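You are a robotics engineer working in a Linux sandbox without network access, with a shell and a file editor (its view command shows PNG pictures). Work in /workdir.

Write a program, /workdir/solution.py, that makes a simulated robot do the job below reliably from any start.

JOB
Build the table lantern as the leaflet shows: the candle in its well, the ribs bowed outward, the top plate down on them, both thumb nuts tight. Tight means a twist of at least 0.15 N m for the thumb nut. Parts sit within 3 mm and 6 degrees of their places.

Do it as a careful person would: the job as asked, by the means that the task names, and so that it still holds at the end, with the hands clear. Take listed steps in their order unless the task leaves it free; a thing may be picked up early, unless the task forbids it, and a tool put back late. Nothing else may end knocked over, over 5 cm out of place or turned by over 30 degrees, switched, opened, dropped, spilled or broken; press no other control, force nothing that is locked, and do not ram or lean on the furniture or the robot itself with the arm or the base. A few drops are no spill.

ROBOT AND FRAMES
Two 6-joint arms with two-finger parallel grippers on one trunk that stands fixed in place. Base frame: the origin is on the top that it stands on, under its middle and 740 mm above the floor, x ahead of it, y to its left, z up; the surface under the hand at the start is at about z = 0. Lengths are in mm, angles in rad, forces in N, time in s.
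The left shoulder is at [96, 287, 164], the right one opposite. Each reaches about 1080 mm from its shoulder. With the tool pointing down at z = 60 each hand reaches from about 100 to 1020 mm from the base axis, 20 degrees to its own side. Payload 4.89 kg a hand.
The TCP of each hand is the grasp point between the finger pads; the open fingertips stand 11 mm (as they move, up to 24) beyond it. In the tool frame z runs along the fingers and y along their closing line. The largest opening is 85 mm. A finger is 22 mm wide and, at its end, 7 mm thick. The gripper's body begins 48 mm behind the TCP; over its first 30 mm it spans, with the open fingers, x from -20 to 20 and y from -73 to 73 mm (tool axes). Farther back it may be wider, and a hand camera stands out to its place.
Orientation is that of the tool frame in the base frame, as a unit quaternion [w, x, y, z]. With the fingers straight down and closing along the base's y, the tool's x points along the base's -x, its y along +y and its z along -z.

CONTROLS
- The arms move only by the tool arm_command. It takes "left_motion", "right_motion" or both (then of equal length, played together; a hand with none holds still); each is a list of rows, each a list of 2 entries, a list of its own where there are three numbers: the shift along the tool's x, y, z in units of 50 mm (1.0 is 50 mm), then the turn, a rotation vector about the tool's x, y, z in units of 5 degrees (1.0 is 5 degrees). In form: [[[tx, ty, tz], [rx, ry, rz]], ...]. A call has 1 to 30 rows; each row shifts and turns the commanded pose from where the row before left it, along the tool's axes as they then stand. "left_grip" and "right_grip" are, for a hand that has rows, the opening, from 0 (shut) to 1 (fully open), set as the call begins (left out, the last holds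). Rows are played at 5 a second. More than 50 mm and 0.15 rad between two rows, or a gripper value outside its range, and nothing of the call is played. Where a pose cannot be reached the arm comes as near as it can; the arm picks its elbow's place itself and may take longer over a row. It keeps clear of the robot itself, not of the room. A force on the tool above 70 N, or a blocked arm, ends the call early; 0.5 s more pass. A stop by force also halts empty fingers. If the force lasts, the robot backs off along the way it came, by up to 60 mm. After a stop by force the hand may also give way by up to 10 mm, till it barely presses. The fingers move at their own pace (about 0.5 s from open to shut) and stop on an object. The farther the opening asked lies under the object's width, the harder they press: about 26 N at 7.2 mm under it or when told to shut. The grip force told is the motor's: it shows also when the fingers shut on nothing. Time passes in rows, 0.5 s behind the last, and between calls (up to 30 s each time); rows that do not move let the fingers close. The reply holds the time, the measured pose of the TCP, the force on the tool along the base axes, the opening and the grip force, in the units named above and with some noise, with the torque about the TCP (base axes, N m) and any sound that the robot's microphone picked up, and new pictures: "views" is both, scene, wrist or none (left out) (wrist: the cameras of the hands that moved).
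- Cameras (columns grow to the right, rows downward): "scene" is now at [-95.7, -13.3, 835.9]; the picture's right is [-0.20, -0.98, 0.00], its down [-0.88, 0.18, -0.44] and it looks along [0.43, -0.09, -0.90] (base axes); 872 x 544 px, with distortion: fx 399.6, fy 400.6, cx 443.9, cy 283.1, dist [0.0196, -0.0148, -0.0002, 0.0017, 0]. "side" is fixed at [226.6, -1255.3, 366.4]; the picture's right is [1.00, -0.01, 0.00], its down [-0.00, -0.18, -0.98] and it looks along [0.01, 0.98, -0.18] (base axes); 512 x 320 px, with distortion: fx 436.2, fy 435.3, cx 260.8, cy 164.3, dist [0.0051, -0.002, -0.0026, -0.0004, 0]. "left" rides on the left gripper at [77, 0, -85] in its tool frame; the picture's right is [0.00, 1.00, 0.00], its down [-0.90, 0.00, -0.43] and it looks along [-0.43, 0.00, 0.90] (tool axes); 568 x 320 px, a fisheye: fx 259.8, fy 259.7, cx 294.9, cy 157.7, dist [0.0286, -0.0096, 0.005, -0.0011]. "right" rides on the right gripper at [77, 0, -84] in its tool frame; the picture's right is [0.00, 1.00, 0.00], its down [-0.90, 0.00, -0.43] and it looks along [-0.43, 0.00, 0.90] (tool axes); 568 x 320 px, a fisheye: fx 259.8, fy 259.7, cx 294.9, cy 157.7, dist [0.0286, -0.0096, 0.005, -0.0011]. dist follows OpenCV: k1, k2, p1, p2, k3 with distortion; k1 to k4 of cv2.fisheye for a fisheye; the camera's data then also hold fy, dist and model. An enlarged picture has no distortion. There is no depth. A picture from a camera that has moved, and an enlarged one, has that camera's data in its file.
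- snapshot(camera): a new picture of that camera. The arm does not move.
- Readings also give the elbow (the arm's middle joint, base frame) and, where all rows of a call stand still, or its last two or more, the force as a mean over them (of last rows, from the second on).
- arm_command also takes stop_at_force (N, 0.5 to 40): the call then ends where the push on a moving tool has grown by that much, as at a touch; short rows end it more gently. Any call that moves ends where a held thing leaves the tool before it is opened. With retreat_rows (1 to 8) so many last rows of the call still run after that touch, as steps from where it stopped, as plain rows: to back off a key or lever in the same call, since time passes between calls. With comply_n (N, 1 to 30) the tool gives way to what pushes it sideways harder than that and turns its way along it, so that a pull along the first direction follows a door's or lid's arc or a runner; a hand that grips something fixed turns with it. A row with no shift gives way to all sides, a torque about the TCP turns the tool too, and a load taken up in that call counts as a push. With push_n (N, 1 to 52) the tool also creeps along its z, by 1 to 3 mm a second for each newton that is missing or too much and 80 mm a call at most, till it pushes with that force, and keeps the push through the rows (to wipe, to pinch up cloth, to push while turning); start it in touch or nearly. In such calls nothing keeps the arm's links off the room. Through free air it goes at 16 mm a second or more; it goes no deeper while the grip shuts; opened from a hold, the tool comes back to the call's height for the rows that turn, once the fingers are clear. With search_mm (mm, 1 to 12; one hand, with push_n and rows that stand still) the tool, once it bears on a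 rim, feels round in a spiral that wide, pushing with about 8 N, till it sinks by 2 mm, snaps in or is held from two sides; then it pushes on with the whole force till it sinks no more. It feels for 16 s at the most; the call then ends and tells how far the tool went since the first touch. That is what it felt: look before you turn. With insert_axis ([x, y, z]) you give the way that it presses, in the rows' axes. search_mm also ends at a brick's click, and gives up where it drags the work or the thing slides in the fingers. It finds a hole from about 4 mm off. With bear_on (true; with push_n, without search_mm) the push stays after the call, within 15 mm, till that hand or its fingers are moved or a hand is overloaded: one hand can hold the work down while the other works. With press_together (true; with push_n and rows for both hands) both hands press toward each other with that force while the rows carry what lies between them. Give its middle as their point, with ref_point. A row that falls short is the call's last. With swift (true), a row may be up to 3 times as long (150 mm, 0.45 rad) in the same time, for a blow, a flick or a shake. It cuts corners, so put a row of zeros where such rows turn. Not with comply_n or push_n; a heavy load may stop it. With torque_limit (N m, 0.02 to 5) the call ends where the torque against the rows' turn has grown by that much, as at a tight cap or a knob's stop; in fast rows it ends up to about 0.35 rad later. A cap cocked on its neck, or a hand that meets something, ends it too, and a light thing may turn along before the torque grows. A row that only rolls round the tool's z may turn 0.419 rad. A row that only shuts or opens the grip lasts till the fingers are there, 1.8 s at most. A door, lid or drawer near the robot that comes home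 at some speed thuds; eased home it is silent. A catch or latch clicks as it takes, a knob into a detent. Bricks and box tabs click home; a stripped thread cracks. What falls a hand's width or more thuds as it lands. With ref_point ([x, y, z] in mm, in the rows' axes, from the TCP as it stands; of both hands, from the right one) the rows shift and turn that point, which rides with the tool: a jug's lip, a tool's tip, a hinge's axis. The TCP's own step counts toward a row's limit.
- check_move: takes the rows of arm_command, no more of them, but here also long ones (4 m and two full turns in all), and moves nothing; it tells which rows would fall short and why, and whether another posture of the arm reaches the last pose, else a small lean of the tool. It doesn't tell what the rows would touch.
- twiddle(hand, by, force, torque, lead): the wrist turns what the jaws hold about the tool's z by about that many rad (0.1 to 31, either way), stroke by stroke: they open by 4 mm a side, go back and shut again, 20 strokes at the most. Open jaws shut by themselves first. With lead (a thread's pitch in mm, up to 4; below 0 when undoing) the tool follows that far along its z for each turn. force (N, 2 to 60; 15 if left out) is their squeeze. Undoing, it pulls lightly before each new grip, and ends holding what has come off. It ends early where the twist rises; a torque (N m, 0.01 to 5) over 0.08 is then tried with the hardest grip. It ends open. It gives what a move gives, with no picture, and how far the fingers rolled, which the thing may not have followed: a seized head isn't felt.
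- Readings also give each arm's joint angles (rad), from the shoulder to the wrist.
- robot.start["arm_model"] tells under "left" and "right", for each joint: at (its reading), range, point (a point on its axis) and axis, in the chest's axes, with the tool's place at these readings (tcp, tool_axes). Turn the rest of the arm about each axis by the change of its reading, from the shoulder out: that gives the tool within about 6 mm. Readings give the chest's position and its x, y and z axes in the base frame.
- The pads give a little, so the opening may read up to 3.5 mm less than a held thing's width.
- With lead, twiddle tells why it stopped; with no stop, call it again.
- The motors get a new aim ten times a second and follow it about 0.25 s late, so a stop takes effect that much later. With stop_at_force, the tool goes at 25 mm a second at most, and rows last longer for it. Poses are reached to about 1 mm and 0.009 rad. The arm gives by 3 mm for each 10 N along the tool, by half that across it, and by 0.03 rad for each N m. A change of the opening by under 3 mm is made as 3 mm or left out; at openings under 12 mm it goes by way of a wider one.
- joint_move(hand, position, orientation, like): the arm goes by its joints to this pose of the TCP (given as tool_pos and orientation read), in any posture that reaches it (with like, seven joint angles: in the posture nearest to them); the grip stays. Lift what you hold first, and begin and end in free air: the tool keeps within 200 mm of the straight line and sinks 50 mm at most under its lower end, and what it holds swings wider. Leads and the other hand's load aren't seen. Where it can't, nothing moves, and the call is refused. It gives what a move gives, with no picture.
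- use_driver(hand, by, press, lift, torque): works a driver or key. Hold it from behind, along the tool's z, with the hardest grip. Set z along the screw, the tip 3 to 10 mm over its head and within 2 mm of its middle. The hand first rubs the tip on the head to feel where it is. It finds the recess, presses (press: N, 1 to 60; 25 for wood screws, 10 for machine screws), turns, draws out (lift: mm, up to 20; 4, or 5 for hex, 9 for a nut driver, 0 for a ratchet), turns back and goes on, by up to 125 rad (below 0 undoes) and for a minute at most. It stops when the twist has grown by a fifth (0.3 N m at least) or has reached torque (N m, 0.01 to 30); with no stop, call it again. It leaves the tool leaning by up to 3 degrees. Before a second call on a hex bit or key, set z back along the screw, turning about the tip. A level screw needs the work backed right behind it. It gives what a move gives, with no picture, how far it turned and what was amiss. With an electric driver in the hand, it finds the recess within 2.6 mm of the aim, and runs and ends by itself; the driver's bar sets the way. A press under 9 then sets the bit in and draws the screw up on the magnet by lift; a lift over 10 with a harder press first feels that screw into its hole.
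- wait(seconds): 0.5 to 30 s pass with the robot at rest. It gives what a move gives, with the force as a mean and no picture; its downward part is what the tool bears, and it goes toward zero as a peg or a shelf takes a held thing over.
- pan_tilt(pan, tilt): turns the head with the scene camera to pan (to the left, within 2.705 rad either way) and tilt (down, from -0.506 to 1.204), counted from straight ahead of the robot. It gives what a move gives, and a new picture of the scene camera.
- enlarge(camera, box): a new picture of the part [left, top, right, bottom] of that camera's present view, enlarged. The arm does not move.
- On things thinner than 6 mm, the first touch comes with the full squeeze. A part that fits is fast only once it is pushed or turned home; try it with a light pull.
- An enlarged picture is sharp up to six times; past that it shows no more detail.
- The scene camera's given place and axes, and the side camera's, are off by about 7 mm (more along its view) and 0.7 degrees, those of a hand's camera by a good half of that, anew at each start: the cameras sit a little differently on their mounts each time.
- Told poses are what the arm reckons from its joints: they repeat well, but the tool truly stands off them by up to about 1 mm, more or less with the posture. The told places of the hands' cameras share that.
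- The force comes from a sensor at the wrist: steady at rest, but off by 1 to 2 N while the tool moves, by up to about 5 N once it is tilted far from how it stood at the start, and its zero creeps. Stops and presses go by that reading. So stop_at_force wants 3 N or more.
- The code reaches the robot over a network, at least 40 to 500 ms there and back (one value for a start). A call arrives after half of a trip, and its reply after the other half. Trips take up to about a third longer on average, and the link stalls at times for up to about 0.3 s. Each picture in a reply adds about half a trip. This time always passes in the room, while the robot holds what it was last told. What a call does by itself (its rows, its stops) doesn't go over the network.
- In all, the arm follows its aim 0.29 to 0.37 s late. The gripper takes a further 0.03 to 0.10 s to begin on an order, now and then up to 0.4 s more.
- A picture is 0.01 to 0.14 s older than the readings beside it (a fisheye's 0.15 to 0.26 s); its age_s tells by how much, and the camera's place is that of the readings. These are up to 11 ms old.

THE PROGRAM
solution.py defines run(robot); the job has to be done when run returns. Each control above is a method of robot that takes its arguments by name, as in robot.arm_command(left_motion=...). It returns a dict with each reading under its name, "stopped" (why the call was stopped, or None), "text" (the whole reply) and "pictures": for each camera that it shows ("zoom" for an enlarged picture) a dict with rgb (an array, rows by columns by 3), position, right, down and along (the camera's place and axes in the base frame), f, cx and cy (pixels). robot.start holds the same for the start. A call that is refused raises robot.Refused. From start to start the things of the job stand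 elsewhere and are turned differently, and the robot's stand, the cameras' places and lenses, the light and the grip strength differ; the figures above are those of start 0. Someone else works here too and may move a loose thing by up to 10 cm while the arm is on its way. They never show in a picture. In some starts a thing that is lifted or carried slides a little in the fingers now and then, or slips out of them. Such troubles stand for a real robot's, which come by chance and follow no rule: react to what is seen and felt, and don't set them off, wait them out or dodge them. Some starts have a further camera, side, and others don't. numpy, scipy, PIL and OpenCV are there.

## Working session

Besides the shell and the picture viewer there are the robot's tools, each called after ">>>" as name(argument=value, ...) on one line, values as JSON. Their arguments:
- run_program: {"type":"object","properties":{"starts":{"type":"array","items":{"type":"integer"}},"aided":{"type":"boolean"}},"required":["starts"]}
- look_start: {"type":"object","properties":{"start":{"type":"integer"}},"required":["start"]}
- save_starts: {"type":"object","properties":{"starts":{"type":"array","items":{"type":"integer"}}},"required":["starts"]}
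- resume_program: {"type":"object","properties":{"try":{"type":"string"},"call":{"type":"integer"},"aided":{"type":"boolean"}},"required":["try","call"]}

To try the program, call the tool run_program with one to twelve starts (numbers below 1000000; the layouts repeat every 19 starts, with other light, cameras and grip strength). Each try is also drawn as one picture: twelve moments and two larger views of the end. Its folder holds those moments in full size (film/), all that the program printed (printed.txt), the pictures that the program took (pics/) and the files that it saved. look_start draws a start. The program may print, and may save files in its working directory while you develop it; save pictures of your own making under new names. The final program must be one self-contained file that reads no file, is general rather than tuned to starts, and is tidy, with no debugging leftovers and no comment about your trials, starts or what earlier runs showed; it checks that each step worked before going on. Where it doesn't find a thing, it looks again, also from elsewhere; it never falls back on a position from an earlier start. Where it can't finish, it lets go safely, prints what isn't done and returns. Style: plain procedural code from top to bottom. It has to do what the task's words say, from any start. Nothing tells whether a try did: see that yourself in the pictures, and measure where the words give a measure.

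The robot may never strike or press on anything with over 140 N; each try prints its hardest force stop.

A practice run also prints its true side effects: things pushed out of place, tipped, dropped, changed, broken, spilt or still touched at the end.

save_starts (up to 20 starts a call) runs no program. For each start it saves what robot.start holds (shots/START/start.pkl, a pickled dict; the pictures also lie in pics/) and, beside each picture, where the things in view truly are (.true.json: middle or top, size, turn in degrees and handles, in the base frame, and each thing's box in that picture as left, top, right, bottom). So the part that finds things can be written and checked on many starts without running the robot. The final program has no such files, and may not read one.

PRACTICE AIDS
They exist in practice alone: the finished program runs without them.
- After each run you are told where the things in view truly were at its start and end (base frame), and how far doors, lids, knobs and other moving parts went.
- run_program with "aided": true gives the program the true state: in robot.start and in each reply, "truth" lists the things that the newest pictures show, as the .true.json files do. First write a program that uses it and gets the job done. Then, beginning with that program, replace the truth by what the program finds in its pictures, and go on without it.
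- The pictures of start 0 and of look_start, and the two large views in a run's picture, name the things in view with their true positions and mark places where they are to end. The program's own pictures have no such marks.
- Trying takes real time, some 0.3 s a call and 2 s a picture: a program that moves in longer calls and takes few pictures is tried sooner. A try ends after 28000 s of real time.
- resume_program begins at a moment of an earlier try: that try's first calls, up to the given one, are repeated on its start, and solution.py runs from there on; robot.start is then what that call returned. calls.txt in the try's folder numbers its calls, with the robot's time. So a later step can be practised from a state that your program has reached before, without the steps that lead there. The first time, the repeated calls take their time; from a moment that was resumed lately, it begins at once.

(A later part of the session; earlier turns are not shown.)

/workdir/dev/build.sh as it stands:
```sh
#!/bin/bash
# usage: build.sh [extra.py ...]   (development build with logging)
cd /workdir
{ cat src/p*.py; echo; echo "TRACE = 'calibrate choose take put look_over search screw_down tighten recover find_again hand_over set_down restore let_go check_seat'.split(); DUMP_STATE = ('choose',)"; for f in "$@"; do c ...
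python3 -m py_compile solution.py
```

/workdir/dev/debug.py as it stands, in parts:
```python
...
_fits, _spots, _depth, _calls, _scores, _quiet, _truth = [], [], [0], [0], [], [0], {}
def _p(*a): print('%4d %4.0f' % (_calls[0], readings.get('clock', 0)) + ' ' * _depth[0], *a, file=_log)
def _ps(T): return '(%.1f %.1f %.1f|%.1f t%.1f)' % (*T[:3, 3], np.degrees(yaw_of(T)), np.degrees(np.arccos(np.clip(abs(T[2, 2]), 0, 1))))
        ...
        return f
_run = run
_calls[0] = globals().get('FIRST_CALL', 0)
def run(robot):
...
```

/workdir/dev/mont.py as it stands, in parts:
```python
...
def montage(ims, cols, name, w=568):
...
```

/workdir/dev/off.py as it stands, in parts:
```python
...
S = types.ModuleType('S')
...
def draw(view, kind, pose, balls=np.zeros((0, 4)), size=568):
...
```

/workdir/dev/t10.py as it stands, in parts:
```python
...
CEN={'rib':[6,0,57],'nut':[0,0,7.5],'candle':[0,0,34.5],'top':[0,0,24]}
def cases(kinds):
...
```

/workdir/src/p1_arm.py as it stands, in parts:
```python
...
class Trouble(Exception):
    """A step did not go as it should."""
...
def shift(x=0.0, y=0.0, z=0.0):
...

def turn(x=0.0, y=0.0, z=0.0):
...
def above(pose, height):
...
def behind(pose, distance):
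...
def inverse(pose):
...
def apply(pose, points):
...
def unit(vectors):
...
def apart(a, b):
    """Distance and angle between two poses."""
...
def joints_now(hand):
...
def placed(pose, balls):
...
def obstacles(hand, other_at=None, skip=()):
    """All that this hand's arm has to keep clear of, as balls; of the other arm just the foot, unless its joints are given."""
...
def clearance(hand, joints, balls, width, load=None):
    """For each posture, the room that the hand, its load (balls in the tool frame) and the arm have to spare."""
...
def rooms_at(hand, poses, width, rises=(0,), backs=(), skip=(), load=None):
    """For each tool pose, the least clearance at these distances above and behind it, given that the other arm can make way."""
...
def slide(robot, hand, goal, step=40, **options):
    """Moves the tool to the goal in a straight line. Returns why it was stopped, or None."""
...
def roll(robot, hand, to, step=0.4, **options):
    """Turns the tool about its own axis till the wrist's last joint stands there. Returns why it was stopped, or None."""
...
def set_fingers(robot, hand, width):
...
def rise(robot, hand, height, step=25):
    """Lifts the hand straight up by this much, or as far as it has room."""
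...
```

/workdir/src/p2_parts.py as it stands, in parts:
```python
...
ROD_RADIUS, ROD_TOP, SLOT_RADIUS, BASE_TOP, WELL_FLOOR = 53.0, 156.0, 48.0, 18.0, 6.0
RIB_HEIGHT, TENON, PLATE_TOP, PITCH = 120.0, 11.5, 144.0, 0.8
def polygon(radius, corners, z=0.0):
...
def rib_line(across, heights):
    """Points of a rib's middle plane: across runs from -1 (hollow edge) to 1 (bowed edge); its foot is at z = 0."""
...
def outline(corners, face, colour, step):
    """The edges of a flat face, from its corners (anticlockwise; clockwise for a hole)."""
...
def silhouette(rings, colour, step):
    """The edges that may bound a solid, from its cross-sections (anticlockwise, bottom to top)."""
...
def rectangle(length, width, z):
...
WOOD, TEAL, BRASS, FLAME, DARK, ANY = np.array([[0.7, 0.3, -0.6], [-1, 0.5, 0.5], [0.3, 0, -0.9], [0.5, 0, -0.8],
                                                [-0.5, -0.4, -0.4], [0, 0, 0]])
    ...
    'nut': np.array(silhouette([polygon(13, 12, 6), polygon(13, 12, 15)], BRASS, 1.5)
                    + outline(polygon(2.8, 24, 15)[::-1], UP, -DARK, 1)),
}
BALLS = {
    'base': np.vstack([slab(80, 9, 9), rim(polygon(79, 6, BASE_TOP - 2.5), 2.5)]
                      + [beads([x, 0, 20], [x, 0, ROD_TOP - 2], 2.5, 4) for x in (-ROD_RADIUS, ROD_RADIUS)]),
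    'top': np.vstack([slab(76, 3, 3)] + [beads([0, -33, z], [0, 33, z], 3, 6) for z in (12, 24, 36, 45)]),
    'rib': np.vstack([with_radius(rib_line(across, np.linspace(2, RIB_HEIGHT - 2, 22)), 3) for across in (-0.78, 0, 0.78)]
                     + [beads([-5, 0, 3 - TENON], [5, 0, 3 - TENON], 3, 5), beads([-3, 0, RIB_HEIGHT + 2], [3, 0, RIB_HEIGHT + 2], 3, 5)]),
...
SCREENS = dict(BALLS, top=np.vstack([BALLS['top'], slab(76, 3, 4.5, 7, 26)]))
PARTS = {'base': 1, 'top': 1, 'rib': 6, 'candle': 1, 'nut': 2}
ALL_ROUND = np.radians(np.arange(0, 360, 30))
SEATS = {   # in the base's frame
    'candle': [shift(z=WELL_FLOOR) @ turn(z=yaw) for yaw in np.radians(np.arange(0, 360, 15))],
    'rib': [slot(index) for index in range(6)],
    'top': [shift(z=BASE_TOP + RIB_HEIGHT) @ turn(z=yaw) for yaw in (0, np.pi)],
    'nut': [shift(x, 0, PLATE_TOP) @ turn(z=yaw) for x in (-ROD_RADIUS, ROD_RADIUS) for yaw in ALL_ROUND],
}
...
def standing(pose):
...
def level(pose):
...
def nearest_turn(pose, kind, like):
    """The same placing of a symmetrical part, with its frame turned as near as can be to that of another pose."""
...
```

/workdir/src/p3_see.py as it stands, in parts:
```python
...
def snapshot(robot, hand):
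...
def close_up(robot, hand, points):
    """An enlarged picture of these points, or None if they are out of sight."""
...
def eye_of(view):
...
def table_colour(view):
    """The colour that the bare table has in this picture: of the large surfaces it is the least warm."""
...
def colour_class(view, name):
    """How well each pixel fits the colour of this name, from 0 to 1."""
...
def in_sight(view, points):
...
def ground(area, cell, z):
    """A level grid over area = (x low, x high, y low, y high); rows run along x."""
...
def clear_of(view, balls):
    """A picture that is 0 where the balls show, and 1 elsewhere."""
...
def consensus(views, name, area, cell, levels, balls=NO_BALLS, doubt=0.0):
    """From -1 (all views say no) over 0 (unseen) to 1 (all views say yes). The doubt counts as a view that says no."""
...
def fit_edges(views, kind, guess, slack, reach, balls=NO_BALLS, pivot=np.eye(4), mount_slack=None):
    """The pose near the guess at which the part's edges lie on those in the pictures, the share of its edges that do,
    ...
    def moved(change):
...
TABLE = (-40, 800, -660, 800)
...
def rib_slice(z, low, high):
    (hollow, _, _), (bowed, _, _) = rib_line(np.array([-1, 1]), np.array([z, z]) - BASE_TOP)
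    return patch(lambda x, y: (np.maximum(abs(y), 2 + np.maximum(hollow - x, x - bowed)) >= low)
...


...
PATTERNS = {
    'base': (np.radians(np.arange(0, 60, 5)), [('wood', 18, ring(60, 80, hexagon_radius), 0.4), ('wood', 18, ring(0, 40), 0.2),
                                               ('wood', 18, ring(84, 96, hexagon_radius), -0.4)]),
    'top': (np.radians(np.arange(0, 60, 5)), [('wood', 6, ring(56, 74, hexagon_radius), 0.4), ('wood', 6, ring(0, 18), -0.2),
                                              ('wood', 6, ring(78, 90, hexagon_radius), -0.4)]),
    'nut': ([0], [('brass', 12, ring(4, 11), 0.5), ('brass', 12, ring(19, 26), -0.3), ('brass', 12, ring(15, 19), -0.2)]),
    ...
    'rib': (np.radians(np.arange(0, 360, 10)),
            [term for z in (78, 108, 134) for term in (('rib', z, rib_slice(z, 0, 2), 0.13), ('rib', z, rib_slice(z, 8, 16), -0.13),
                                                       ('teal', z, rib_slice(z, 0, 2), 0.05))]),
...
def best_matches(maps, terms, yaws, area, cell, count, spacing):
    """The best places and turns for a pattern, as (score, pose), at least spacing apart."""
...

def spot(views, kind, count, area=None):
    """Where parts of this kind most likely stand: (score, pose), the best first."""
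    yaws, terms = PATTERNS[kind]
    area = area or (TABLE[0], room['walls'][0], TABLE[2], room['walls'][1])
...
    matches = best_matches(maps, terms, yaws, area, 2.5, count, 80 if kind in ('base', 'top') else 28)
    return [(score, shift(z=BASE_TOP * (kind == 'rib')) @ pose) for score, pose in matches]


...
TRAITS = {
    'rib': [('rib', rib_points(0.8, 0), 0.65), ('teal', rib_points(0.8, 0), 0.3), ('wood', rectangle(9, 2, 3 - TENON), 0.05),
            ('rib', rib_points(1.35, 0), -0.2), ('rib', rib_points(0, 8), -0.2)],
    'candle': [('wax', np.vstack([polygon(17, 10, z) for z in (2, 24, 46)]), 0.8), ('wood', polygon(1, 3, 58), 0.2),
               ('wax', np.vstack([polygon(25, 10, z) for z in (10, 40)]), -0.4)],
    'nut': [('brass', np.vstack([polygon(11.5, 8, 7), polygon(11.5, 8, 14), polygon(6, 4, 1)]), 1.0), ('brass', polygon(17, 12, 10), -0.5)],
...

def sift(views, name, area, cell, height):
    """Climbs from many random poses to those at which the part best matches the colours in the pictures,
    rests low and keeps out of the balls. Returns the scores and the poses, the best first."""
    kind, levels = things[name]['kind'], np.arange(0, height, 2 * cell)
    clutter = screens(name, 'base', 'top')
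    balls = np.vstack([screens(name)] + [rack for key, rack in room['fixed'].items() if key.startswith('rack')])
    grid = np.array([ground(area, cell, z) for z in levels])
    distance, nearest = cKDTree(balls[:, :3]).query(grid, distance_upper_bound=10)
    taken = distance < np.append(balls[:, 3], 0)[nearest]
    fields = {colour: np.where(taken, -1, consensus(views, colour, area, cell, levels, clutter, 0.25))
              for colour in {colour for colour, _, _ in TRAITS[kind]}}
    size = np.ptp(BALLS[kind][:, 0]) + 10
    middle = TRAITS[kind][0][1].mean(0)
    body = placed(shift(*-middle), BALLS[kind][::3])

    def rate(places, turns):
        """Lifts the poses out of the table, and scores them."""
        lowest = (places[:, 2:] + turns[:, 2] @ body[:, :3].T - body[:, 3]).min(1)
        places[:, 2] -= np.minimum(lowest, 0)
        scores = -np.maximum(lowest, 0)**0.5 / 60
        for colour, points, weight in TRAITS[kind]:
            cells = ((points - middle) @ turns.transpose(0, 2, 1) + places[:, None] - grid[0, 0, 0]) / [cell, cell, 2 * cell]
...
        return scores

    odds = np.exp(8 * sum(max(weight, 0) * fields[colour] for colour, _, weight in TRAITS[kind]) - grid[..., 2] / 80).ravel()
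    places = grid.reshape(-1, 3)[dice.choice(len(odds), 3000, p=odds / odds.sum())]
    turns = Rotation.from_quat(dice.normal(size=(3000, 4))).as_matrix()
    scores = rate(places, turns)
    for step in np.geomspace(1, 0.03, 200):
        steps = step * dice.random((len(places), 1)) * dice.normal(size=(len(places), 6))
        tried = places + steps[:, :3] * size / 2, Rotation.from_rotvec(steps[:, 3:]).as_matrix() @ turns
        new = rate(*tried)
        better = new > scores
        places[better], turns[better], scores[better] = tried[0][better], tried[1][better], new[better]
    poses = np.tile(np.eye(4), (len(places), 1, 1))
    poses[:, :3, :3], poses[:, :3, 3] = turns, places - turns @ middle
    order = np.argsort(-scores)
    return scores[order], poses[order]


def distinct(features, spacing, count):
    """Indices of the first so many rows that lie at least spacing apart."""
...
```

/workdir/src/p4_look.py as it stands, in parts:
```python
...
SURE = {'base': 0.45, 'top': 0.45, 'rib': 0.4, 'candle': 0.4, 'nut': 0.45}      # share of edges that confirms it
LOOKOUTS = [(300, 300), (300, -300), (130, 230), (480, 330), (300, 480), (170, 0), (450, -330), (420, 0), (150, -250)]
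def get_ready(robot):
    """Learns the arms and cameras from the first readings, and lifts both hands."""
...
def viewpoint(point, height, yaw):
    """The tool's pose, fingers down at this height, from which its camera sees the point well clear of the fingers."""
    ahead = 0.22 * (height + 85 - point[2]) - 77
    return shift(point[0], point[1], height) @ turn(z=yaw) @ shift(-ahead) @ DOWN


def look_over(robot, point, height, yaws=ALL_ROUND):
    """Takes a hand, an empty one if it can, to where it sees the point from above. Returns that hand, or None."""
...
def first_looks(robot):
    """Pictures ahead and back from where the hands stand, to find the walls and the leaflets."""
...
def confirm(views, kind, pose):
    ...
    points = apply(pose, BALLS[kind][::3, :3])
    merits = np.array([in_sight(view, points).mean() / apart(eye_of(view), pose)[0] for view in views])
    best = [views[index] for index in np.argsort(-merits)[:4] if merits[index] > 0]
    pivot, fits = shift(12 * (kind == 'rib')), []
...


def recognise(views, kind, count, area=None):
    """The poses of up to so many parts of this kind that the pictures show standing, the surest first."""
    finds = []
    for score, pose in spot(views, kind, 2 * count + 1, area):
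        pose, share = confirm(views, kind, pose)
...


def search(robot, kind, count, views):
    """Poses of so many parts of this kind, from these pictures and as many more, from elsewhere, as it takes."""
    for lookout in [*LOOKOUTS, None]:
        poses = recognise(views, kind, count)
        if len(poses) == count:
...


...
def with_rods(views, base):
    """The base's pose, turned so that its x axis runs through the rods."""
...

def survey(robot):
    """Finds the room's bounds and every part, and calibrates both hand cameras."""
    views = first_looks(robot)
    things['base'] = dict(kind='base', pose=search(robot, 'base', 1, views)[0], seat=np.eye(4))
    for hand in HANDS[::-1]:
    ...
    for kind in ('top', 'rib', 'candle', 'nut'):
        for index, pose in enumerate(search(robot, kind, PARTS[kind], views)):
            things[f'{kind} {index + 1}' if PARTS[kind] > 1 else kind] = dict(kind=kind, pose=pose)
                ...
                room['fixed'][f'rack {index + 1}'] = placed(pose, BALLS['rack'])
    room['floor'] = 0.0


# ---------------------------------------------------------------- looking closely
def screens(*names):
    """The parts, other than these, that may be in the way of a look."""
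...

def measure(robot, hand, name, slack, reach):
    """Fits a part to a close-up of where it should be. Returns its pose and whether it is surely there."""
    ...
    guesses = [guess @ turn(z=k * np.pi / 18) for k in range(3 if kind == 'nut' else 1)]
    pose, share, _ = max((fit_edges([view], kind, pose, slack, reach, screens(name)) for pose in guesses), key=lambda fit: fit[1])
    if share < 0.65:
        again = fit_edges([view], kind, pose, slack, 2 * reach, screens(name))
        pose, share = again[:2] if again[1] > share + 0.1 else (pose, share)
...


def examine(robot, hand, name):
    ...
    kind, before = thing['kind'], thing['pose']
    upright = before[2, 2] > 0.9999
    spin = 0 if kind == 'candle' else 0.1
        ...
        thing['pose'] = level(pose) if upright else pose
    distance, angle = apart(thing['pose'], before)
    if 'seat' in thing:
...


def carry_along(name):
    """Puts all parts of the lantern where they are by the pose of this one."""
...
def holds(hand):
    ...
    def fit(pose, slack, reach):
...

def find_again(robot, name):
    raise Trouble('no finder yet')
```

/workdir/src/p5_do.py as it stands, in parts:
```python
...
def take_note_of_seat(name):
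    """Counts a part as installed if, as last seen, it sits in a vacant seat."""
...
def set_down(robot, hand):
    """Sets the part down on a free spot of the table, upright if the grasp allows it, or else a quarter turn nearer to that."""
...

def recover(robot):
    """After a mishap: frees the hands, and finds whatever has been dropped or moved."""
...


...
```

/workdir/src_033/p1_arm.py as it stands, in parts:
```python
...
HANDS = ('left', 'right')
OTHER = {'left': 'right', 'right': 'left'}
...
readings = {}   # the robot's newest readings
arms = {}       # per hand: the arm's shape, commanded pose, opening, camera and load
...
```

```bash
cd /workdir && python3 - <<'E'
s=open('src/p3_see.py').read()
old=s[s.index("def sift"):s.index("def distinct")]
new='''def sift(views, name, area, cell, height):
    """Climbs from many random poses to those at which a part best matches the colours in the pictures, lies low
    and keeps out of other things. Returns the scores and the poses, the best first."""
    kind, levels = things[name]['kind'], np.arange(0, height, 2 * cell)
    grid = np.array([ground(area, cell, z) for z in levels])
    balls = np.vstack([screens(name)] + [rack for key, rack in room['fixed'].items() if key.startswith('rack')])
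    distance, nearest = cKDTree(balls[:, :3]).query(grid, distance_upper_bound=10)
    taken = distance < np.append(balls[:, 3], 0)[nearest]
    fields = {colour: np.where(taken, -1, consensus(views, colour, area, cell, levels, screens(name, 'base', 'top'), 0.25))
              for colour in {colour for colour, _, _ in TRAITS[kind]}}
    body, count = placed(shift(*-MIDDLE[kind]), BALLS[kind][::3]), 2400

    def rate(places, turns):
        """Lifts the poses out of the table, and scores them."""
        lowest = (places[:, 2:] + turns[:, 2] @ body[:, :3].T - body[:, 3]).min(1)
        places[:, 2] -= np.minimum(lowest, 0)
        scores = -np.maximum(lowest, 0)**0.5 / 60
        for colour, points, weight in TRAITS[kind]:
            cells = ((points - MIDDLE[kind]) @ turns.transpose(0, 2, 1) + places[:, None] - grid[0, 0, 0]) / [cell, cell, 2 * cell]
            scores += weight * ndimage.map_coordinates(fields[colour], cells.T[[2, 0, 1]], order=1, cval=-1).mean(0)
        return scores

    odds = np.exp(sum(8 * max(weight, 0) * fields[colour] for colour, _, weight in TRAITS[kind]) - grid[..., 2] / 80).ravel()
    places = grid.reshape(-1, 3)[dice.choice(len(odds), count, p=odds / odds.sum())]
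    turns = Rotation.from_quat(dice.normal(size=(count, 4))).as_matrix()
    for _ in range(7):
        scores = rate(places, turns)
        for step in np.geomspace(1, 0.02, 40):
            steps = step * dice.random((count, 1)) * dice.normal(size=(count, 6))
            tried = places + steps[:, :3] * SIZE[kind] / 2, turns @ Rotation.from_rotvec(steps[:, 3:]).as_matrix()
            new = rate(*tried)
            better = new > scores
            places[better], turns[better], scores[better] = tried[0][better], tried[1][better], new[better]
        order = np.argsort(-scores)
        scores, places, turns = scores[order], places[order], turns[order]
        # The worse half starts again from the best poses, spun about their axis and perhaps turned end for end.
        half, parents = count // 2, dice.choice(distinct(places, SIZE[kind] / 8, 20), count // 2)
        spins = Rotation.from_euler('ZX', np.c_[dice.uniform(0, 7, half), np.pi * dice.integers(2, size=half)])
        places[half:], turns[half:] = places[parents], turns[parents] @ spins.as_matrix()
    poses = np.tile(np.eye(4), (half, 1, 1))
    poses[:, :3, :3], poses[:, :3, 3] = turns[:half], places[:half] - turns[:half] @ MIDDLE[kind]
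    return scores[:half], poses


'''
s=s.replace(old,new)
s=s.replace('''def spot(views, kind, count, area=None):
    """Where parts of this kind most likely stand: (score, pose), the best first."""
    yaws, terms = PATTERNS[kind]
    area = area or (TABLE[0], room['walls'][0], TABLE[2], room['walls'][1])
    maps = {(name, z): consensus(views, name, area, 2.5, [z])[0] for name, z, _, _ in terms}
    matches = best_matches(maps, terms, yaws, area, 2.5, count, 80 if kind in ('base', 'top') else 28)
    return [(score, shift(z=BASE_TOP * (kind == 'rib')) @ pose) for score, pose in matches]
''','''def table_round(point=(0, 0), reach=2000):
    """The area of the table within this reach of a point."""
    return (max(point[0] - reach, TABLE[0]), min(point[0] + reach, room['walls'][0]),
            max(point[1] - reach, TABLE[2]), min(point[1] + reach, room['walls'][1]))


def spot(views, kind, count, height):
    """Where parts of this kind most likely stand, at this height: (score, pose), the best first."""
    yaws, terms = PATTERNS[kind]
    maps = {(name, z): consensus(views, name, table_round(), 2.5, [height + z])[0] for name, z, _, _ in terms}
    matches = best_matches(maps, terms, yaws, table_round(), 2.5, count, 80 if kind in ('base', 'top') else 28)
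    return [(score, above(pose, height)) for score, pose in matches]
''')
s=s.replace("rib_line(np.array([-1, 1]), np.array([z, z]) - BASE_TOP)","rib_line(np.array([-1, 1]), np.array([z, z]))").replace("for z in (78, 108, 134) for term","for z in (60, 90, 116) for term")
open('src/p3_see.py','w').write(s)

s=open('src/p2_parts.py').read()
s=s.replace("""                    + outline(polygon(2.8, 24, 15)[::-1], UP, -DARK, 1)),
""","""                    + outline(polygon(2.8, 24, 15)[::-1], UP, -DARK, 1) + outline(polygon(2.8, 24, 0), -UP, -DARK, 1)
                    + outline(polygon(7, 24, 0)[::-1], -UP, ANY, 2)),
    'foot': np.array(silhouette([rectangle(16, 6, 2 - TENON), rectangle(16, 6, -2)], ANY, 1)),
""")
s=s.replace("PARTS = {'base'","MIDDLE = {kind: (balls[:, :3].min(0) + balls[:, :3].max(0)) / 2 for kind, balls in BALLS.items()}\nSIZE = {kind: (np.linalg.norm(balls[:, :3] - MIDDLE[kind], axis=1) + balls[:, 3]).max() for kind, balls in BALLS.items()}\nPARTS = {'base'")
open('src/p2_parts.py','w').write(s)

s=open('src/p4_look.py').read()
s=s.replace("ahead = 0.22 *","ahead = 0.38 *")
s=s.replace('''def recognise(views, kind, count, area=None):''','''def recognise(views, kind, count, height):''').replace("spot(views, kind, 2 * count + 1, area)","spot(views, kind, 2 * count + 1, height)")
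s=s.replace('''def search(robot, kind, count, views):
    """Poses of so many parts of this kind, from''','''def search(robot, kind, count, views, height=0.0):
    """Poses of so many parts of this kind that stand at this height, from''').replace("recognise(views, kind, count)","recognise(views, kind, count, height)")
s=s.replace("search(robot, kind, PARTS[kind], views))","search(robot, kind, PARTS[kind], views, BASE_TOP * (kind == 'rib')))")
s=s.replace('''    merits = np.array([in_sight(view, points).mean() / apart(eye_of(view), pose)[0] for view in views])
''','''    ways = np.array([eye_of(view)[:3, 3] - pose[:3, 3] for view in views])
    glare = (kind == 'nut') & (unit(ways)[:, 2] > 0.95)
    merits = np.array([in_sight(view, points).mean() for view in views]) / np.linalg.norm(ways, axis=1) / (1 + 3 * glare)
''')
s=s[:s.index("\n\n\n\ndef find_again")]+'''

# ---------------------------------------------------------------- finding a part again

def look_round(robot, point, height, size=None):
    """Pictures of a point from three sides; close-ups, if the size of the thing there is given."""
    views = []
    for yaws in np.split(np.roll(ALL_ROUND, dice.integers(12)), 3):
        hand = look_over(robot, point, height, yaws[:3])
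        if hand:
            views.append(close_up(robot, hand, point + polygon(size, 8)) if size else snapshot(robot, hand))
    return list(filter(None, views))


def make_out(views, name, point):
    """The pose of a part that lies anyhow near this point, from close-ups, and the share of its edges that fit."""
    kind = things[name]['kind']
    reach = SIZE[kind] + 25
    _, poses = sift(views, name, table_round(point, reach), reach / 50, point[2] + reach)
    pivot = shift(*MIDDLE[kind])
    features = np.c_[(poses @ pivot)[:, :3, 3], 12 * poses[:, :3, 2], 12 * poses[:, :3, 0] * (kind in ('rib', 'top'))]
    guesses = list(poses[distinct(features, 6, 6)])
    if kind == 'rib':
        guesses += [guess @ shift(z=RIB_HEIGHT) @ turn(x=np.pi) for guess in guesses[:2]]
    elif kind == 'nut':
        guesses += [shift(*features[0, :3]) @ turn(x=flip) @ inverse(pivot) for flip in (0, np.pi)]
    fits = []
    for pose in guesses:
        for reach in (4, 2):
            pose, share, _ = fit_edges(views, kind, pose, [3, 3, 3, 0.1, 0.1, 0.1], reach, screens(name), pivot)
        foot = fit_edges(views, 'foot', pose, [0.1, 0.1, 0.1, 0, 0, 0], 0.7, screens(name))[1] if kind == 'rib' else 0
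        fits.append((share + foot / 4, share, pose))
    _, share, pose = max(fits, key=lambda fit: fit[0])
    if pose[2, 2] > np.cos(0.05):
        pose = above(level(pose), -pose[2, 3] * (pose[2, 3] < 2.5))
    elif kind == 'candle':
        pose = pose @ turn(z=np.arctan2(pose[2, 1], pose[2, 0]))
    return pose, share


def find_part(robot, name):
    """The pose of a part that has been dropped or moved. Looks round where it was, and then farther afield."""
    kind, last = things[name]['kind'], things[name]['pose'][:3, 3] * [1, 1, 0]
    views, tried = look_round(robot, last, 300), []
    lookouts = sorted(LOOKOUTS, key=lambda lookout: np.hypot(*(lookout - last[:2])))
    for reach, more in ((280, []), (400, lookouts[:3]), (2000, lookouts[3:])):
        views += [snapshot(robot, hand) for hand in (look_over(robot, (*lookout, 0), 330) for lookout in more) if hand]
        scores, poses = sift(views, name, table_round(last, reach), 3 if reach < 500 else 4, 190)
        points = (poses @ shift(*MIDDLE[kind]))[scores > max(scores[0] - 0.3, -0.05), :3, 3]
        for point in points[distinct(points, SIZE[kind] + 15, 3)]:
            if all(np.linalg.norm(point - other) > 15 for other in tried):
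                tried.append(point)
                close = look_round(robot, point, 220 + point[2] / 2, SIZE[kind] + 12)
                pose, share = make_out(close, name, point) if len(close) > 1 else (None, 0)
                if share > SURE[kind]:
                    return pose
    raise Trouble(f'cannot find the {name}')


def find_again(robot, name):
    """Finds a part that is not where it was; an installed one stands for the whole lantern."""
    thing = things[name]
    kind, last = thing['kind'], thing['pose']
    if 'seat' in thing:
        pose = search(robot, kind, 1, look_round(robot, last[:3, 3], 330), last[2, 3])[0]
        if kind == 'base':
            pose = with_rods(look_round(robot, above(pose, 80)[:3, 3], 280, 90), pose)
        thing['pose'] = nearest_turn(pose, kind, last)
        carry_along(name)
    else:
        thing['pose'] = find_part(robot, name)
    thing['lost'] = False
'''
open('src/p4_look.py','w').write(s)
E
cat > dev/t12.py <<'E'
import sys; sys.path.insert(0,'/workdir/dev')
from t10 import *
ims=[]
_f=S.fit_edges; log=[]
def f(views,kind,*a,**k):
    r=_f(views,kind,*a,**k); log.append((kind,a[2],r[1],r[0])); return r
S.fit_edges=f
for st,i,d in cases(sys.argv[2:]):
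    zs=[z for t,z in d['zooms'] if z is not None][:3]
    if len(zs)<2: continue
    t0=time.time(); kind=d['kind']; tr=d['zooms'][0][0]; log.clear()
    if tr['centre'][2]<0: continue
    pose,share=S.make_out(zs,d['name'],np.array(tr['centre'])+[3,-2,3])
    print(st,i,kind,tr['centre'],tr['tilt'],'%.0fs'%(time.time()-t0),'%.2f'%share,S.apply(pose,CEN[kind]).round(1),'t%d'%np.degrees(np.arccos(pose[2,2])),'|',*[('%.2f/t%d' if k!='foot' else 'f%.2f')%((s,np.degrees(np.arccos(p[2,2]))) if k!='foot' else s) for k,r,s,p in log if r<4],flush=True)
    ims.append(draw(zs[0],kind,pose,S.screens(d['name']),300))
montage(ims,5,sys.argv[1],300)
E
python3 dev/t12.py tmp/b.png nut candle > tmp/o1.txt 2>&1 & python3 dev/t12.py tmp/a.png rib; wait; cat tmp/o1.txt
```

```text
113 3 rib [228.0, 324.0, 21.0] 90 13s 0.12 [237.1 310.5  59.6] t133 | 0.09/t40 f0.12 0.10/t49 f0.08 0.11/t136 f0.08 0.14/t41 f0.11 0.13/t52 f0.07 0.13/t144 f0.05 0.08/t140 f0.04 0.12/t133 f0.19
114 2 rib [290.0, 138.0, 21.0] 90 14s 0.66 [290.4 138.3  20.8] t90 | 0.06/t100 f0.15 0.65/t90 f0.17 0.11/t82 f0.05 0.65/t90 f0.17 0.66/t90 f0.17 0.65/t90 f0.15 0.07/t79 f0.11 0.60/t89 f0.01
117 3 rib [330.0, 312.0, 21.0] 89 11s 0.73 [330.3 312.   21.1] t89 | 0.73/t89 f0.39 0.73/t89 f0.40 0.69/t90 f0.01 0.73/t89 f0.40 0.53/t84 f0.27 0.69/t90 f0.01 0.69/t90 f0.02 0.69/t90 f0.02
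118 2 rib [218.0, 453.0, 21.0] 87 12s 0.77 [217.5 454.8  19.4] t88 | 0.10/t161 f0.08 0.11/t134 f0.10 0.77/t88 f0.48 0.10/t49 f0.00 0.10/t138 f0.12 0.10/t35 f0.00 0.09/t20 f0.09 0.10/t45 f0.12
119 2 rib [368.0, 310.0, 13.0] 98 12s 0.78 [367.6 311.2  11.2] t98 | 0.77/t98 f0.07 0.78/t98 f0.08 0.77/t98 f0.07 0.77/t98 f0.09 0.73/t81 f0.00 0.74/t81 f0.00 0.73/t81 f0.02 0.73/t81 f0.00
120 2 rib [323.0, 198.0, 21.0] 87 11s 0.63 [322.5 197.3  20.8] t86 | 0.62/t87 f0.24 0.59/t92 f0.08 0.59/t92 f0.08 0.63/t87 f0.23 0.63/t86 f0.24 0.59/t92 f0.08 0.59/t92 f0.09 0.62/t86 f0.23
121 1 rib [311.0, 292.0, 3.0] 90 8s 0.70 [310.6 292.9   1.3] t90 | 0.69/t90 f0.27 0.70/t90 f0.27 0.66/t89 f0.02 0.70/t90 f0.27 0.65/t89 f0.05 0.10/t80 f0.13 0.64/t89 f0.02 0.65/t89 f0.02
122 3 rib [323.0, -137.0, 61.0] 28 9s 0.64 [ 323.2 -136.3   61.7] t27 | 0.60/t152 f0.24 0.60/t152 f0.24 0.63/t27 f0.39 0.45/t145 f0.09 0.63/t27 f0.39 0.61/t152 f0.25 0.63/t27 f0.39 0.64/t27 f0.39
113 0 nut [516.0, 233.0, 8.0] 0 4s 0.62 [516.6 233.    8.5] t8 | 0.54/t16 0.30/t41 0.29/t144 0.41/t31 0.62/t8 0.59/t2 0.61/t1 0.37/t169
113 1 nut [444.0, 294.0, 8.0] 0 3s 0.77 [444.6 293.3   7.5] t0 | 0.40/t48 0.31/t133 0.28/t133 0.35/t45 0.44/t167 0.38/t137 0.77/t2 0.48/t171
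113 2 candle [87.0, 123.0, 19.0] 90 8s 0.77 [ 87.2 123.8  18.6] t90 | 0.76/t90 0.76/t90 0.77/t90 0.29/t70 0.77/t90
114 0 nut [225.0, 48.0, 26.0] 0 3s 0.69 [224.9  48.5  26.2] t0 | 0.42/t174 0.45/t174 0.68/t0 0.68/t2 0.36/t152 0.69/t0 0.44/t174
114 1 candle [331.0, 135.0, 19.0] 90 6s 0.79 [330.7 134.9  19.8] t89 | 0.76/t89 0.79/t89 0.29/t114 0.76/t89 0.52/t90
116 0 nut [505.0, 294.0, 8.0] 0 4s 0.67 [505.2 295.1   7.5] t0 | 0.41/t38 0.67/t1 0.34/t145 0.65/t0 0.25/t142 0.33/t149 0.67/t1 0.47/t173
117 0 nut [228.0, -6.0, 8.0] 180 3s 0.65 [228.1  -5.3   8.1] t179 | 0.65/t179 0.36/t147 0.33/t169 0.30/t146 0.32/t158 0.37/t40 0.54/t1 0.59/t178
117 1 nut [171.0, 151.0, 8.0] 180 3s 0.69 [171.1 151.3   8.2] t179 | 0.31/t160 0.69/t179 0.68/t179 0.35/t147 0.54/t50 0.52/t132 0.53/t2 0.69/t179
117 2 candle [508.0, 337.0, 19.0] 90 7s 0.76 [507.2 337.8  18.8] t90 | 0.73/t90 0.65/t90 0.72/t90 0.29/t76 0.30/t124 0.76/t90
118 0 nut [222.0, 223.0, 8.0] 0 3s 0.77 [221.8 223.8   7.8] t4 | 0.49/t40 0.37/t134 0.48/t39 0.34/t145 0.36/t151 0.77/t4 0.75/t5 0.54/t170
118 1 candle [99.0, 254.0, 19.0] 90 8s 0.71 [ 98.8 254.6  18.3] t90 | 0.67/t90 0.68/t90 0.25/t68 0.70/t90 0.71/t90 0.71/t90
119 1 candle [366.0, 156.0, 35.0] 0 4s 0.83 [365.5 156.3  34.5] t0 | 0.83/t0
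120 0 nut [314.0, 219.0, 8.0] 0 5s 0.54 [314.4 218.2   7.5] t10 | 0.47/t10 0.17/t140 0.15/t137 0.44/t1 0.53/t11 0.38/t178 0.54/t10 0.36/t169
121 0 candle [473.0, 345.0, 19.0] 90 5s 0.84 [472.  344.6  18.8] t90 | 0.84/t90 0.84/t90 0.84/t90 0.26/t125 0.22/t66
122 0 nut [449.0, 35.0, 8.0] 180 4s 0.53 [449.1  34.8   8.8] t177 | 0.26/t136 0.27/t143 0.30/t40 0.28/t149 0.33/t27 0.28/t146 0.42/t8 0.53/t177
/workdir/dev/t12.py:14: RuntimeWarning: invalid value encountered in arccos
  print(st,i,kind,tr['centre'],tr['tilt'],'%.0fs'%(time.time()-t0),'%.2f'%share,S.apply(pose,CEN[kind]).round(1),'t%d'%np.degrees(np.arccos(pose[2,2])),'|',*[('%.2f/t%d' if k!='foot' else 'f%.2f')%((s,np.degrees(np.arccos(p[2,2]))) if k!='foot' else s) for k,r,s,p in log if r<4],flush=True)
Traceback (most recent call last):
  File "/workdir/dev/t12.py", line 14, in <module>
    print(st,i,kind,tr['centre'],tr['tilt'],'%.0fs'%(time.time()-t0),'%.2f'%share,S.apply(pose,CEN[kind]).round(1),'t%d'%np.degrees(np.arccos(pose[2,2])),'|',*[('%.2f/t%d' if k!='foot' else 'f%.2f')%((s,np.degrees(np.arccos(p[2,2]))) if k!='foot' else s) for k,r,s,p in log if r<4],flush=True)
                                                                                                                   ~~~~~^~~~~~~~~~~~~~~~~~~~~~~~~~~~~~~~~
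ValueError: cannot convert float NaN to integer
```

```bash
cd /workdir && python3 - <<'E'
s=open('src/p4_look.py').read()
old=s[s.index("    if pose[2, 2] > np.cos(0.05):"):s.index("def find_part")]
new='''    return at_rest(kind, pose), share


def at_rest(kind, pose):
    """A measured pose, put right where the part is nearly upright or nearly on the table."""
    tilt, middle = np.cross(pose[:3, 2], UP) * np.sign(pose[2, 2]), apply(pose, MIDDLE[kind])
    if np.linalg.norm(tilt) < (0.25 if kind == 'nut' else 0.05):
        pose = shift(*middle) @ turn(*tilt) @ shift(*-middle) @ pose
    elif kind == 'candle':
        pose = pose @ turn(z=np.arctan2(pose[2, 1], pose[2, 0]))
    lowest = (placed(pose, BALLS[kind]) @ [0, 0, 1, -1]).min()
    return above(pose, -lowest) if lowest < 2 else pose


'''
s=s.replace(old,new)
old=s[s.index("    upright = before[2, 2] > 0.9999"):s.index("    distance, angle = apart(thing['pose'], before)")]
new='''    pivot = inverse(before) @ shift(*apply(before, MIDDLE[kind] * [1, 1, 0]))
    spin = 0 if kind == 'candle' and standing(before) else 0.1
    pose, sure = measure(robot, hand, name, [5, 5, 0.5, 0.003, 0.003, spin], 4, pivot)
    thing['lost'] = not sure
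    if sure:
        thing['pose'] = level(pose) if before[2, 2] > 0.9999 else pose
'''
s=s.replace(old,new)
s=s.replace("def measure(robot, hand, name, slack, reach):","def measure(robot, hand, name, slack, reach, pivot=np.eye(4)):")
s=s.replace("slack, reach, screens(name)) for pose in guesses)","slack, reach, screens(name), pivot) for pose in guesses)")
s=s.replace("slack, 2 * reach, screens(name))","slack, 2 * reach, screens(name), pivot)")
open('src/p4_look.py','w').write(s)
E
sed -i 's/np.arccos(pose\[2,2\])/np.arccos(pose[2,2].clip(-1,1))/; s/np.arccos(p\[2,2\])/np.arccos(p[2,2].clip(-1,1))/' dev/t12.py
cat > dev/t13.py <<'E'
import sys; sys.path.insert(0,'/workdir/dev')
from t10 import *
ims=[]
for st,i,d in cases(['rib']):
    if st not in (113,118): continue
    zs=[z for t,z in d['zooms'] if z is not None][:3]
    point=np.array(d['zooms'][0][0]['centre']); reach=S.SIZE['rib']+25
    sc,po=S.sift(zs,d['name'],S.table_round(point,reach),reach/50,point[2]+reach)
    c=po[:,:3,:3]@CEN['rib']+po[:,:3,3]
    print(st,*['%.2f(%d %d %d t%d)'%(sc[k],*c[k],np.degrees(np.arccos(po[k,2,2]))) for k in S.distinct(c,6,8)],flush=True)
    for z in zs:
        ims+=[draw(z,'rib',po[0],size=200),(np.dstack([1-S.clear_of(z,S.screens(d['name'],'base','top')),S.colour_class(z,'teal'),S.colour_class(z,'rib')])*255).astype(np.uint8)]
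        print(S.table_colour(z))
montage(ims,6,'tmp/a.png',200)
E
python3 dev/t13.py
```

```text
113 0.27(240 300 60 t38) 0.24(239 307 58 t41) 0.23(244 261 60 t28) 0.23(241 292 64 t154) 0.22(236 331 52 t39) 0.21(242 270 54 t37) 0.20(238 315 56 t147) 0.20(234 336 48 t45)
[110. 113. 112.]
[111.  113.5 113. ]
[121. 124. 123.]
118 0.37(230 469 63 t150) 0.36(217 456 20 t89) 0.36(218 448 21 t81) 0.35(228 470 56 t44) 0.35(219 435 23 t101) 0.35(231 438 63 t150) 0.35(230 443 59 t41) 0.34(229 434 57 t135)
[107. 112. 112.]
[106. 111. 111.]
[121.  126.5 126. ]
```

View /workdir/tmp/a.png

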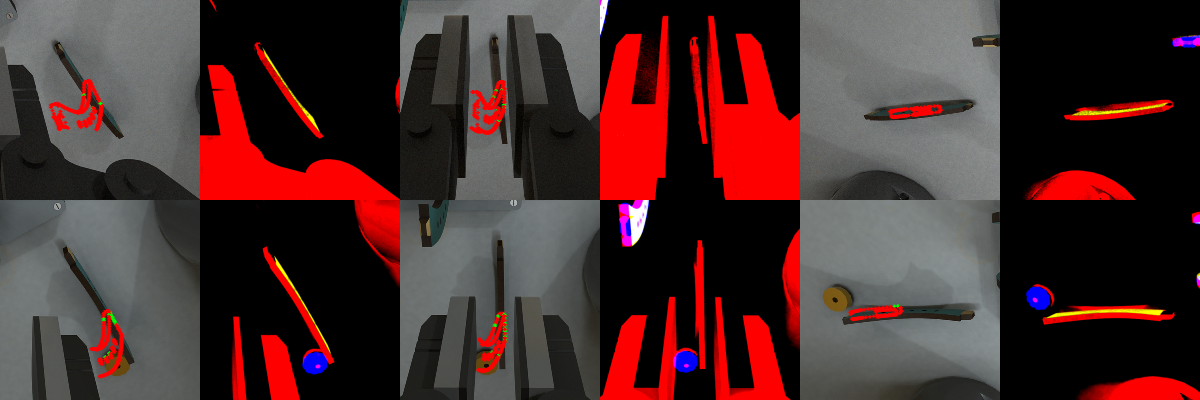

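```bash
cd /workdir && python3 - <<'E'
s=open('src/p3_see.py').read()
s=s.replace("screens(name, 'base', 'top'), 0.25))","screens(name, 'base', 'top'), 0.35))")
open('src/p3_see.py','w').write(s)
s=open('src/p4_look.py').read()
s=s.replace('''def make_out(views, name, point):
    """The pose of a part that lies anyhow near this point, from close-ups, and the share of its edges that fit."""
    kind = things[name]['kind']
    reach = SIZE[kind] + 25
    _, poses = sift(views, name, table_round(point, reach), reach / 50, point[2] + reach)
    pivot = shift(*MIDDLE[kind])
''','''def make_out(views, name, rough):
    """The pose of a part that lies anyhow near this rough one, from close-ups, and the share of its edges that fit."""
    kind = things[name]['kind']
    point, pivot, reach = apply(rough, MIDDLE[kind]), shift(*MIDDLE[kind]), SIZE[kind] + 25
    _, poses = sift(views, name, table_round(point, reach), reach / 50, point[2] + reach)
''')
s=s.replace("guesses = list(poses[distinct(features, 6, 6)])","guesses = [rough, *poses[distinct(features, 6, 6)]]").replace("for guess in guesses[:2]]","for guess in guesses[:3]]")
old=s[s.index("        points = (poses @ shift(*MIDDLE[kind]))[scores"):s.index("                if share > SURE[kind]:\n                    return pose")]
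new='''        points = (poses @ shift(*MIDDLE[kind]))[scores > max(scores[0] - 0.3, -0.1), :3, 3]
        for index in distinct(points, SIZE[kind] + 15, 3):
            if all(np.linalg.norm(points[index] - other) > 15 for other in tried):
                tried.append(points[index])
                close = look_round(robot, points[index], 220 + points[index, 2] / 2, SIZE[kind] + 12)
                pose, share = make_out(close, name, poses[index]) if len(close) > 1 else (None, 0)
'''
s=s.replace(old,new)
s=s.replace('''def survey(robot):
    """Finds the room's bounds and every part, and calibrates both hand cameras."""
    views = first_looks(robot)
''','''def survey(robot, whim):
    """Finds the room's bounds and every part, and calibrates both hand cameras."""
    things.clear()
    views = first_looks(robot)
    if whim:
        views += look_round(robot, dice.uniform([200, -200, 0], [400, 300, 0]), 330)
''')
s=s.replace("    room['floor'] = 0.0\n","    room['floor'] = 0.0\n    return True\n")
open('src/p4_look.py','w').write(s)

s=open('src/p5_do.py').read()
s=s[:s.index("def recover(robot):")]+'''def free_hands(robot):
    """Notes what has been dropped, opens the empty hands and lifts both."""
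    for hand in HANDS:
        arm = arms[hand]
        if arm['load'] and not holds(hand):
            things[arm['load']]['lost'] = True
            arm['load'] = None
        if not arm['load'] and readings[hand + '_gripper_force'] > 5 and readings[hand + '_width'] > 2:
            set_fingers(robot, hand, min(readings[hand + '_width'] + 14, 85))
    for hand in sorted(HANDS, key=lambda hand: arms[hand]['load'] is not None):
        arm = arms[hand]
        if not arm['load'] and arm['aim'][2, 2] > -0.95 and rooms_at(hand, behind(arm['aim'], 50), arm['width'])[0] > 0:
            slide(robot, hand, behind(arm['aim'], 50), 15)
        rise(robot, hand, np.clip(280 - arm['aim'][2, 3], 0, 180))
        if not arm['load'] and clearance(hand, joints_now(hand), obstacles(hand, joints_now(OTHER[hand])), 85)[0] > 10:
            set_fingers(robot, hand, 85)


def recover(robot):
    """After a mishap: frees the hands, and finds whatever has been dropped or moved."""
    free_hands(robot)
    for hand in HANDS:
        arms[hand]['mishaps'] += 1
    held = [arms[hand]['load'] for hand in HANDS]
    for name in [name for name in things if things[name].get('lost') and name not in held]:
        find_again(robot, name)
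        if 'seat' not in things[name]:
            take_note_of_seat(name)


def clear_away(robot, whim):
    """Sets down whatever is still held, and takes the hands clear."""
    for thing in things.values():
        thing['lost'] = False
    free_hands(robot)
    for hand in HANDS:
        if arms[hand]['load']:
            set_down(robot, hand)
            return False
    return True


def persist(robot, step, *arguments):
    """Repeats a step until it says that it is done, and puts things right after each mishap. Returns whether it is done."""
    mishaps, upset = 0, False
    for _ in range(16):
        try:
            if upset:
                recover(robot)
            upset = False
            if step(robot, max(mishaps - 1, 0), *arguments):
                return True
        except (Trouble, robot.Refused) as trouble:
            print(trouble)
            mishaps, upset = mishaps + 1, True
    return False


def run(robot):
    steps = [('finding the parts', survey), ('the candle', install, 'candle', SEATS['candle'], 1)]
    steps += [(f'rib {count}', install, 'rib', SEATS['rib'][:3 if count <= 3 else 6], count) for count in range(1, 7)]
    steps += [('the top plate', install, 'top', SEATS['top'], 1)]
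    steps += [(f'putting on nut {count}', install, 'nut', SEATS['nut'], count) for count in (1, 2)]
    steps += [(f'screwing down {name}', screw_down, name) for name in ('nut 1', 'nut 2')]
    steps += [(f'tightening {name}', tighten, name) for name in ('nut 1', 'nut 2')]
    get_ready(robot)
    while steps and persist(robot, *steps[0][1:]):
        steps.pop(0)
    persist(robot, clear_away)
    print('Not done: ' + ', '.join(step[0] for step in steps) if steps else 'The lantern is built.')
'''
open('src/p5_do.py','w').write(s)

s=open('dev/debug.py').read()
s=s.replace("_run = run\n","""_sift = sift
def sift(views, name, *a):
    r = _sift(views, name, *a); kind = things[name]['kind']; c = (r[1] @ shift(*MIDDLE[kind]))[:, :3, 3]
    _p('sift#%d' % len(_spots), len(views), *['%.2f(%d %d %d t%d)' % (r[0][k], *c[k], np.degrees(np.arccos(r[1][k, 2, 2].clip(-1, 1)))) for k in distinct(c, 30, 3)])
    _spots.append(dict(views=list(views), name=name, a=a, room=copy.deepcopy(room), things=copy.deepcopy(things), mount={h: arms[h]['mount'] for h in HANDS}, best=r[1][0]))
    return r
_make_out = make_out
def make_out(views, name, rough):
    _quiet[0] = 1
    try: r = _make_out(views, name, rough)
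    finally: _quiet[0] = 0
    _spots[-1]['rough'] = rough
    _p('made out#%d' % len(_fits), name, '%.2f' % r[1], _ps(r[0]), 'axis', r[0][:3, 2])
    _fits.append(dict(views=views, kind=things[name]['kind'], r=r, a=(screens(name),), mount={h: arms[h]['mount'] for h in HANDS}))
    return r
_run = run
""")
open('dev/debug.py','w').write(s)
s=open('dev/build.sh').read()
s=s.replace("DUMP_STATE = ('choose',)","DUMP_STATE = ('choose', 'screw_down', 'tighten', 'recover')")
open('dev/build.sh','w').write(s)
E
dev/build.sh
```

```text
(no output)
```

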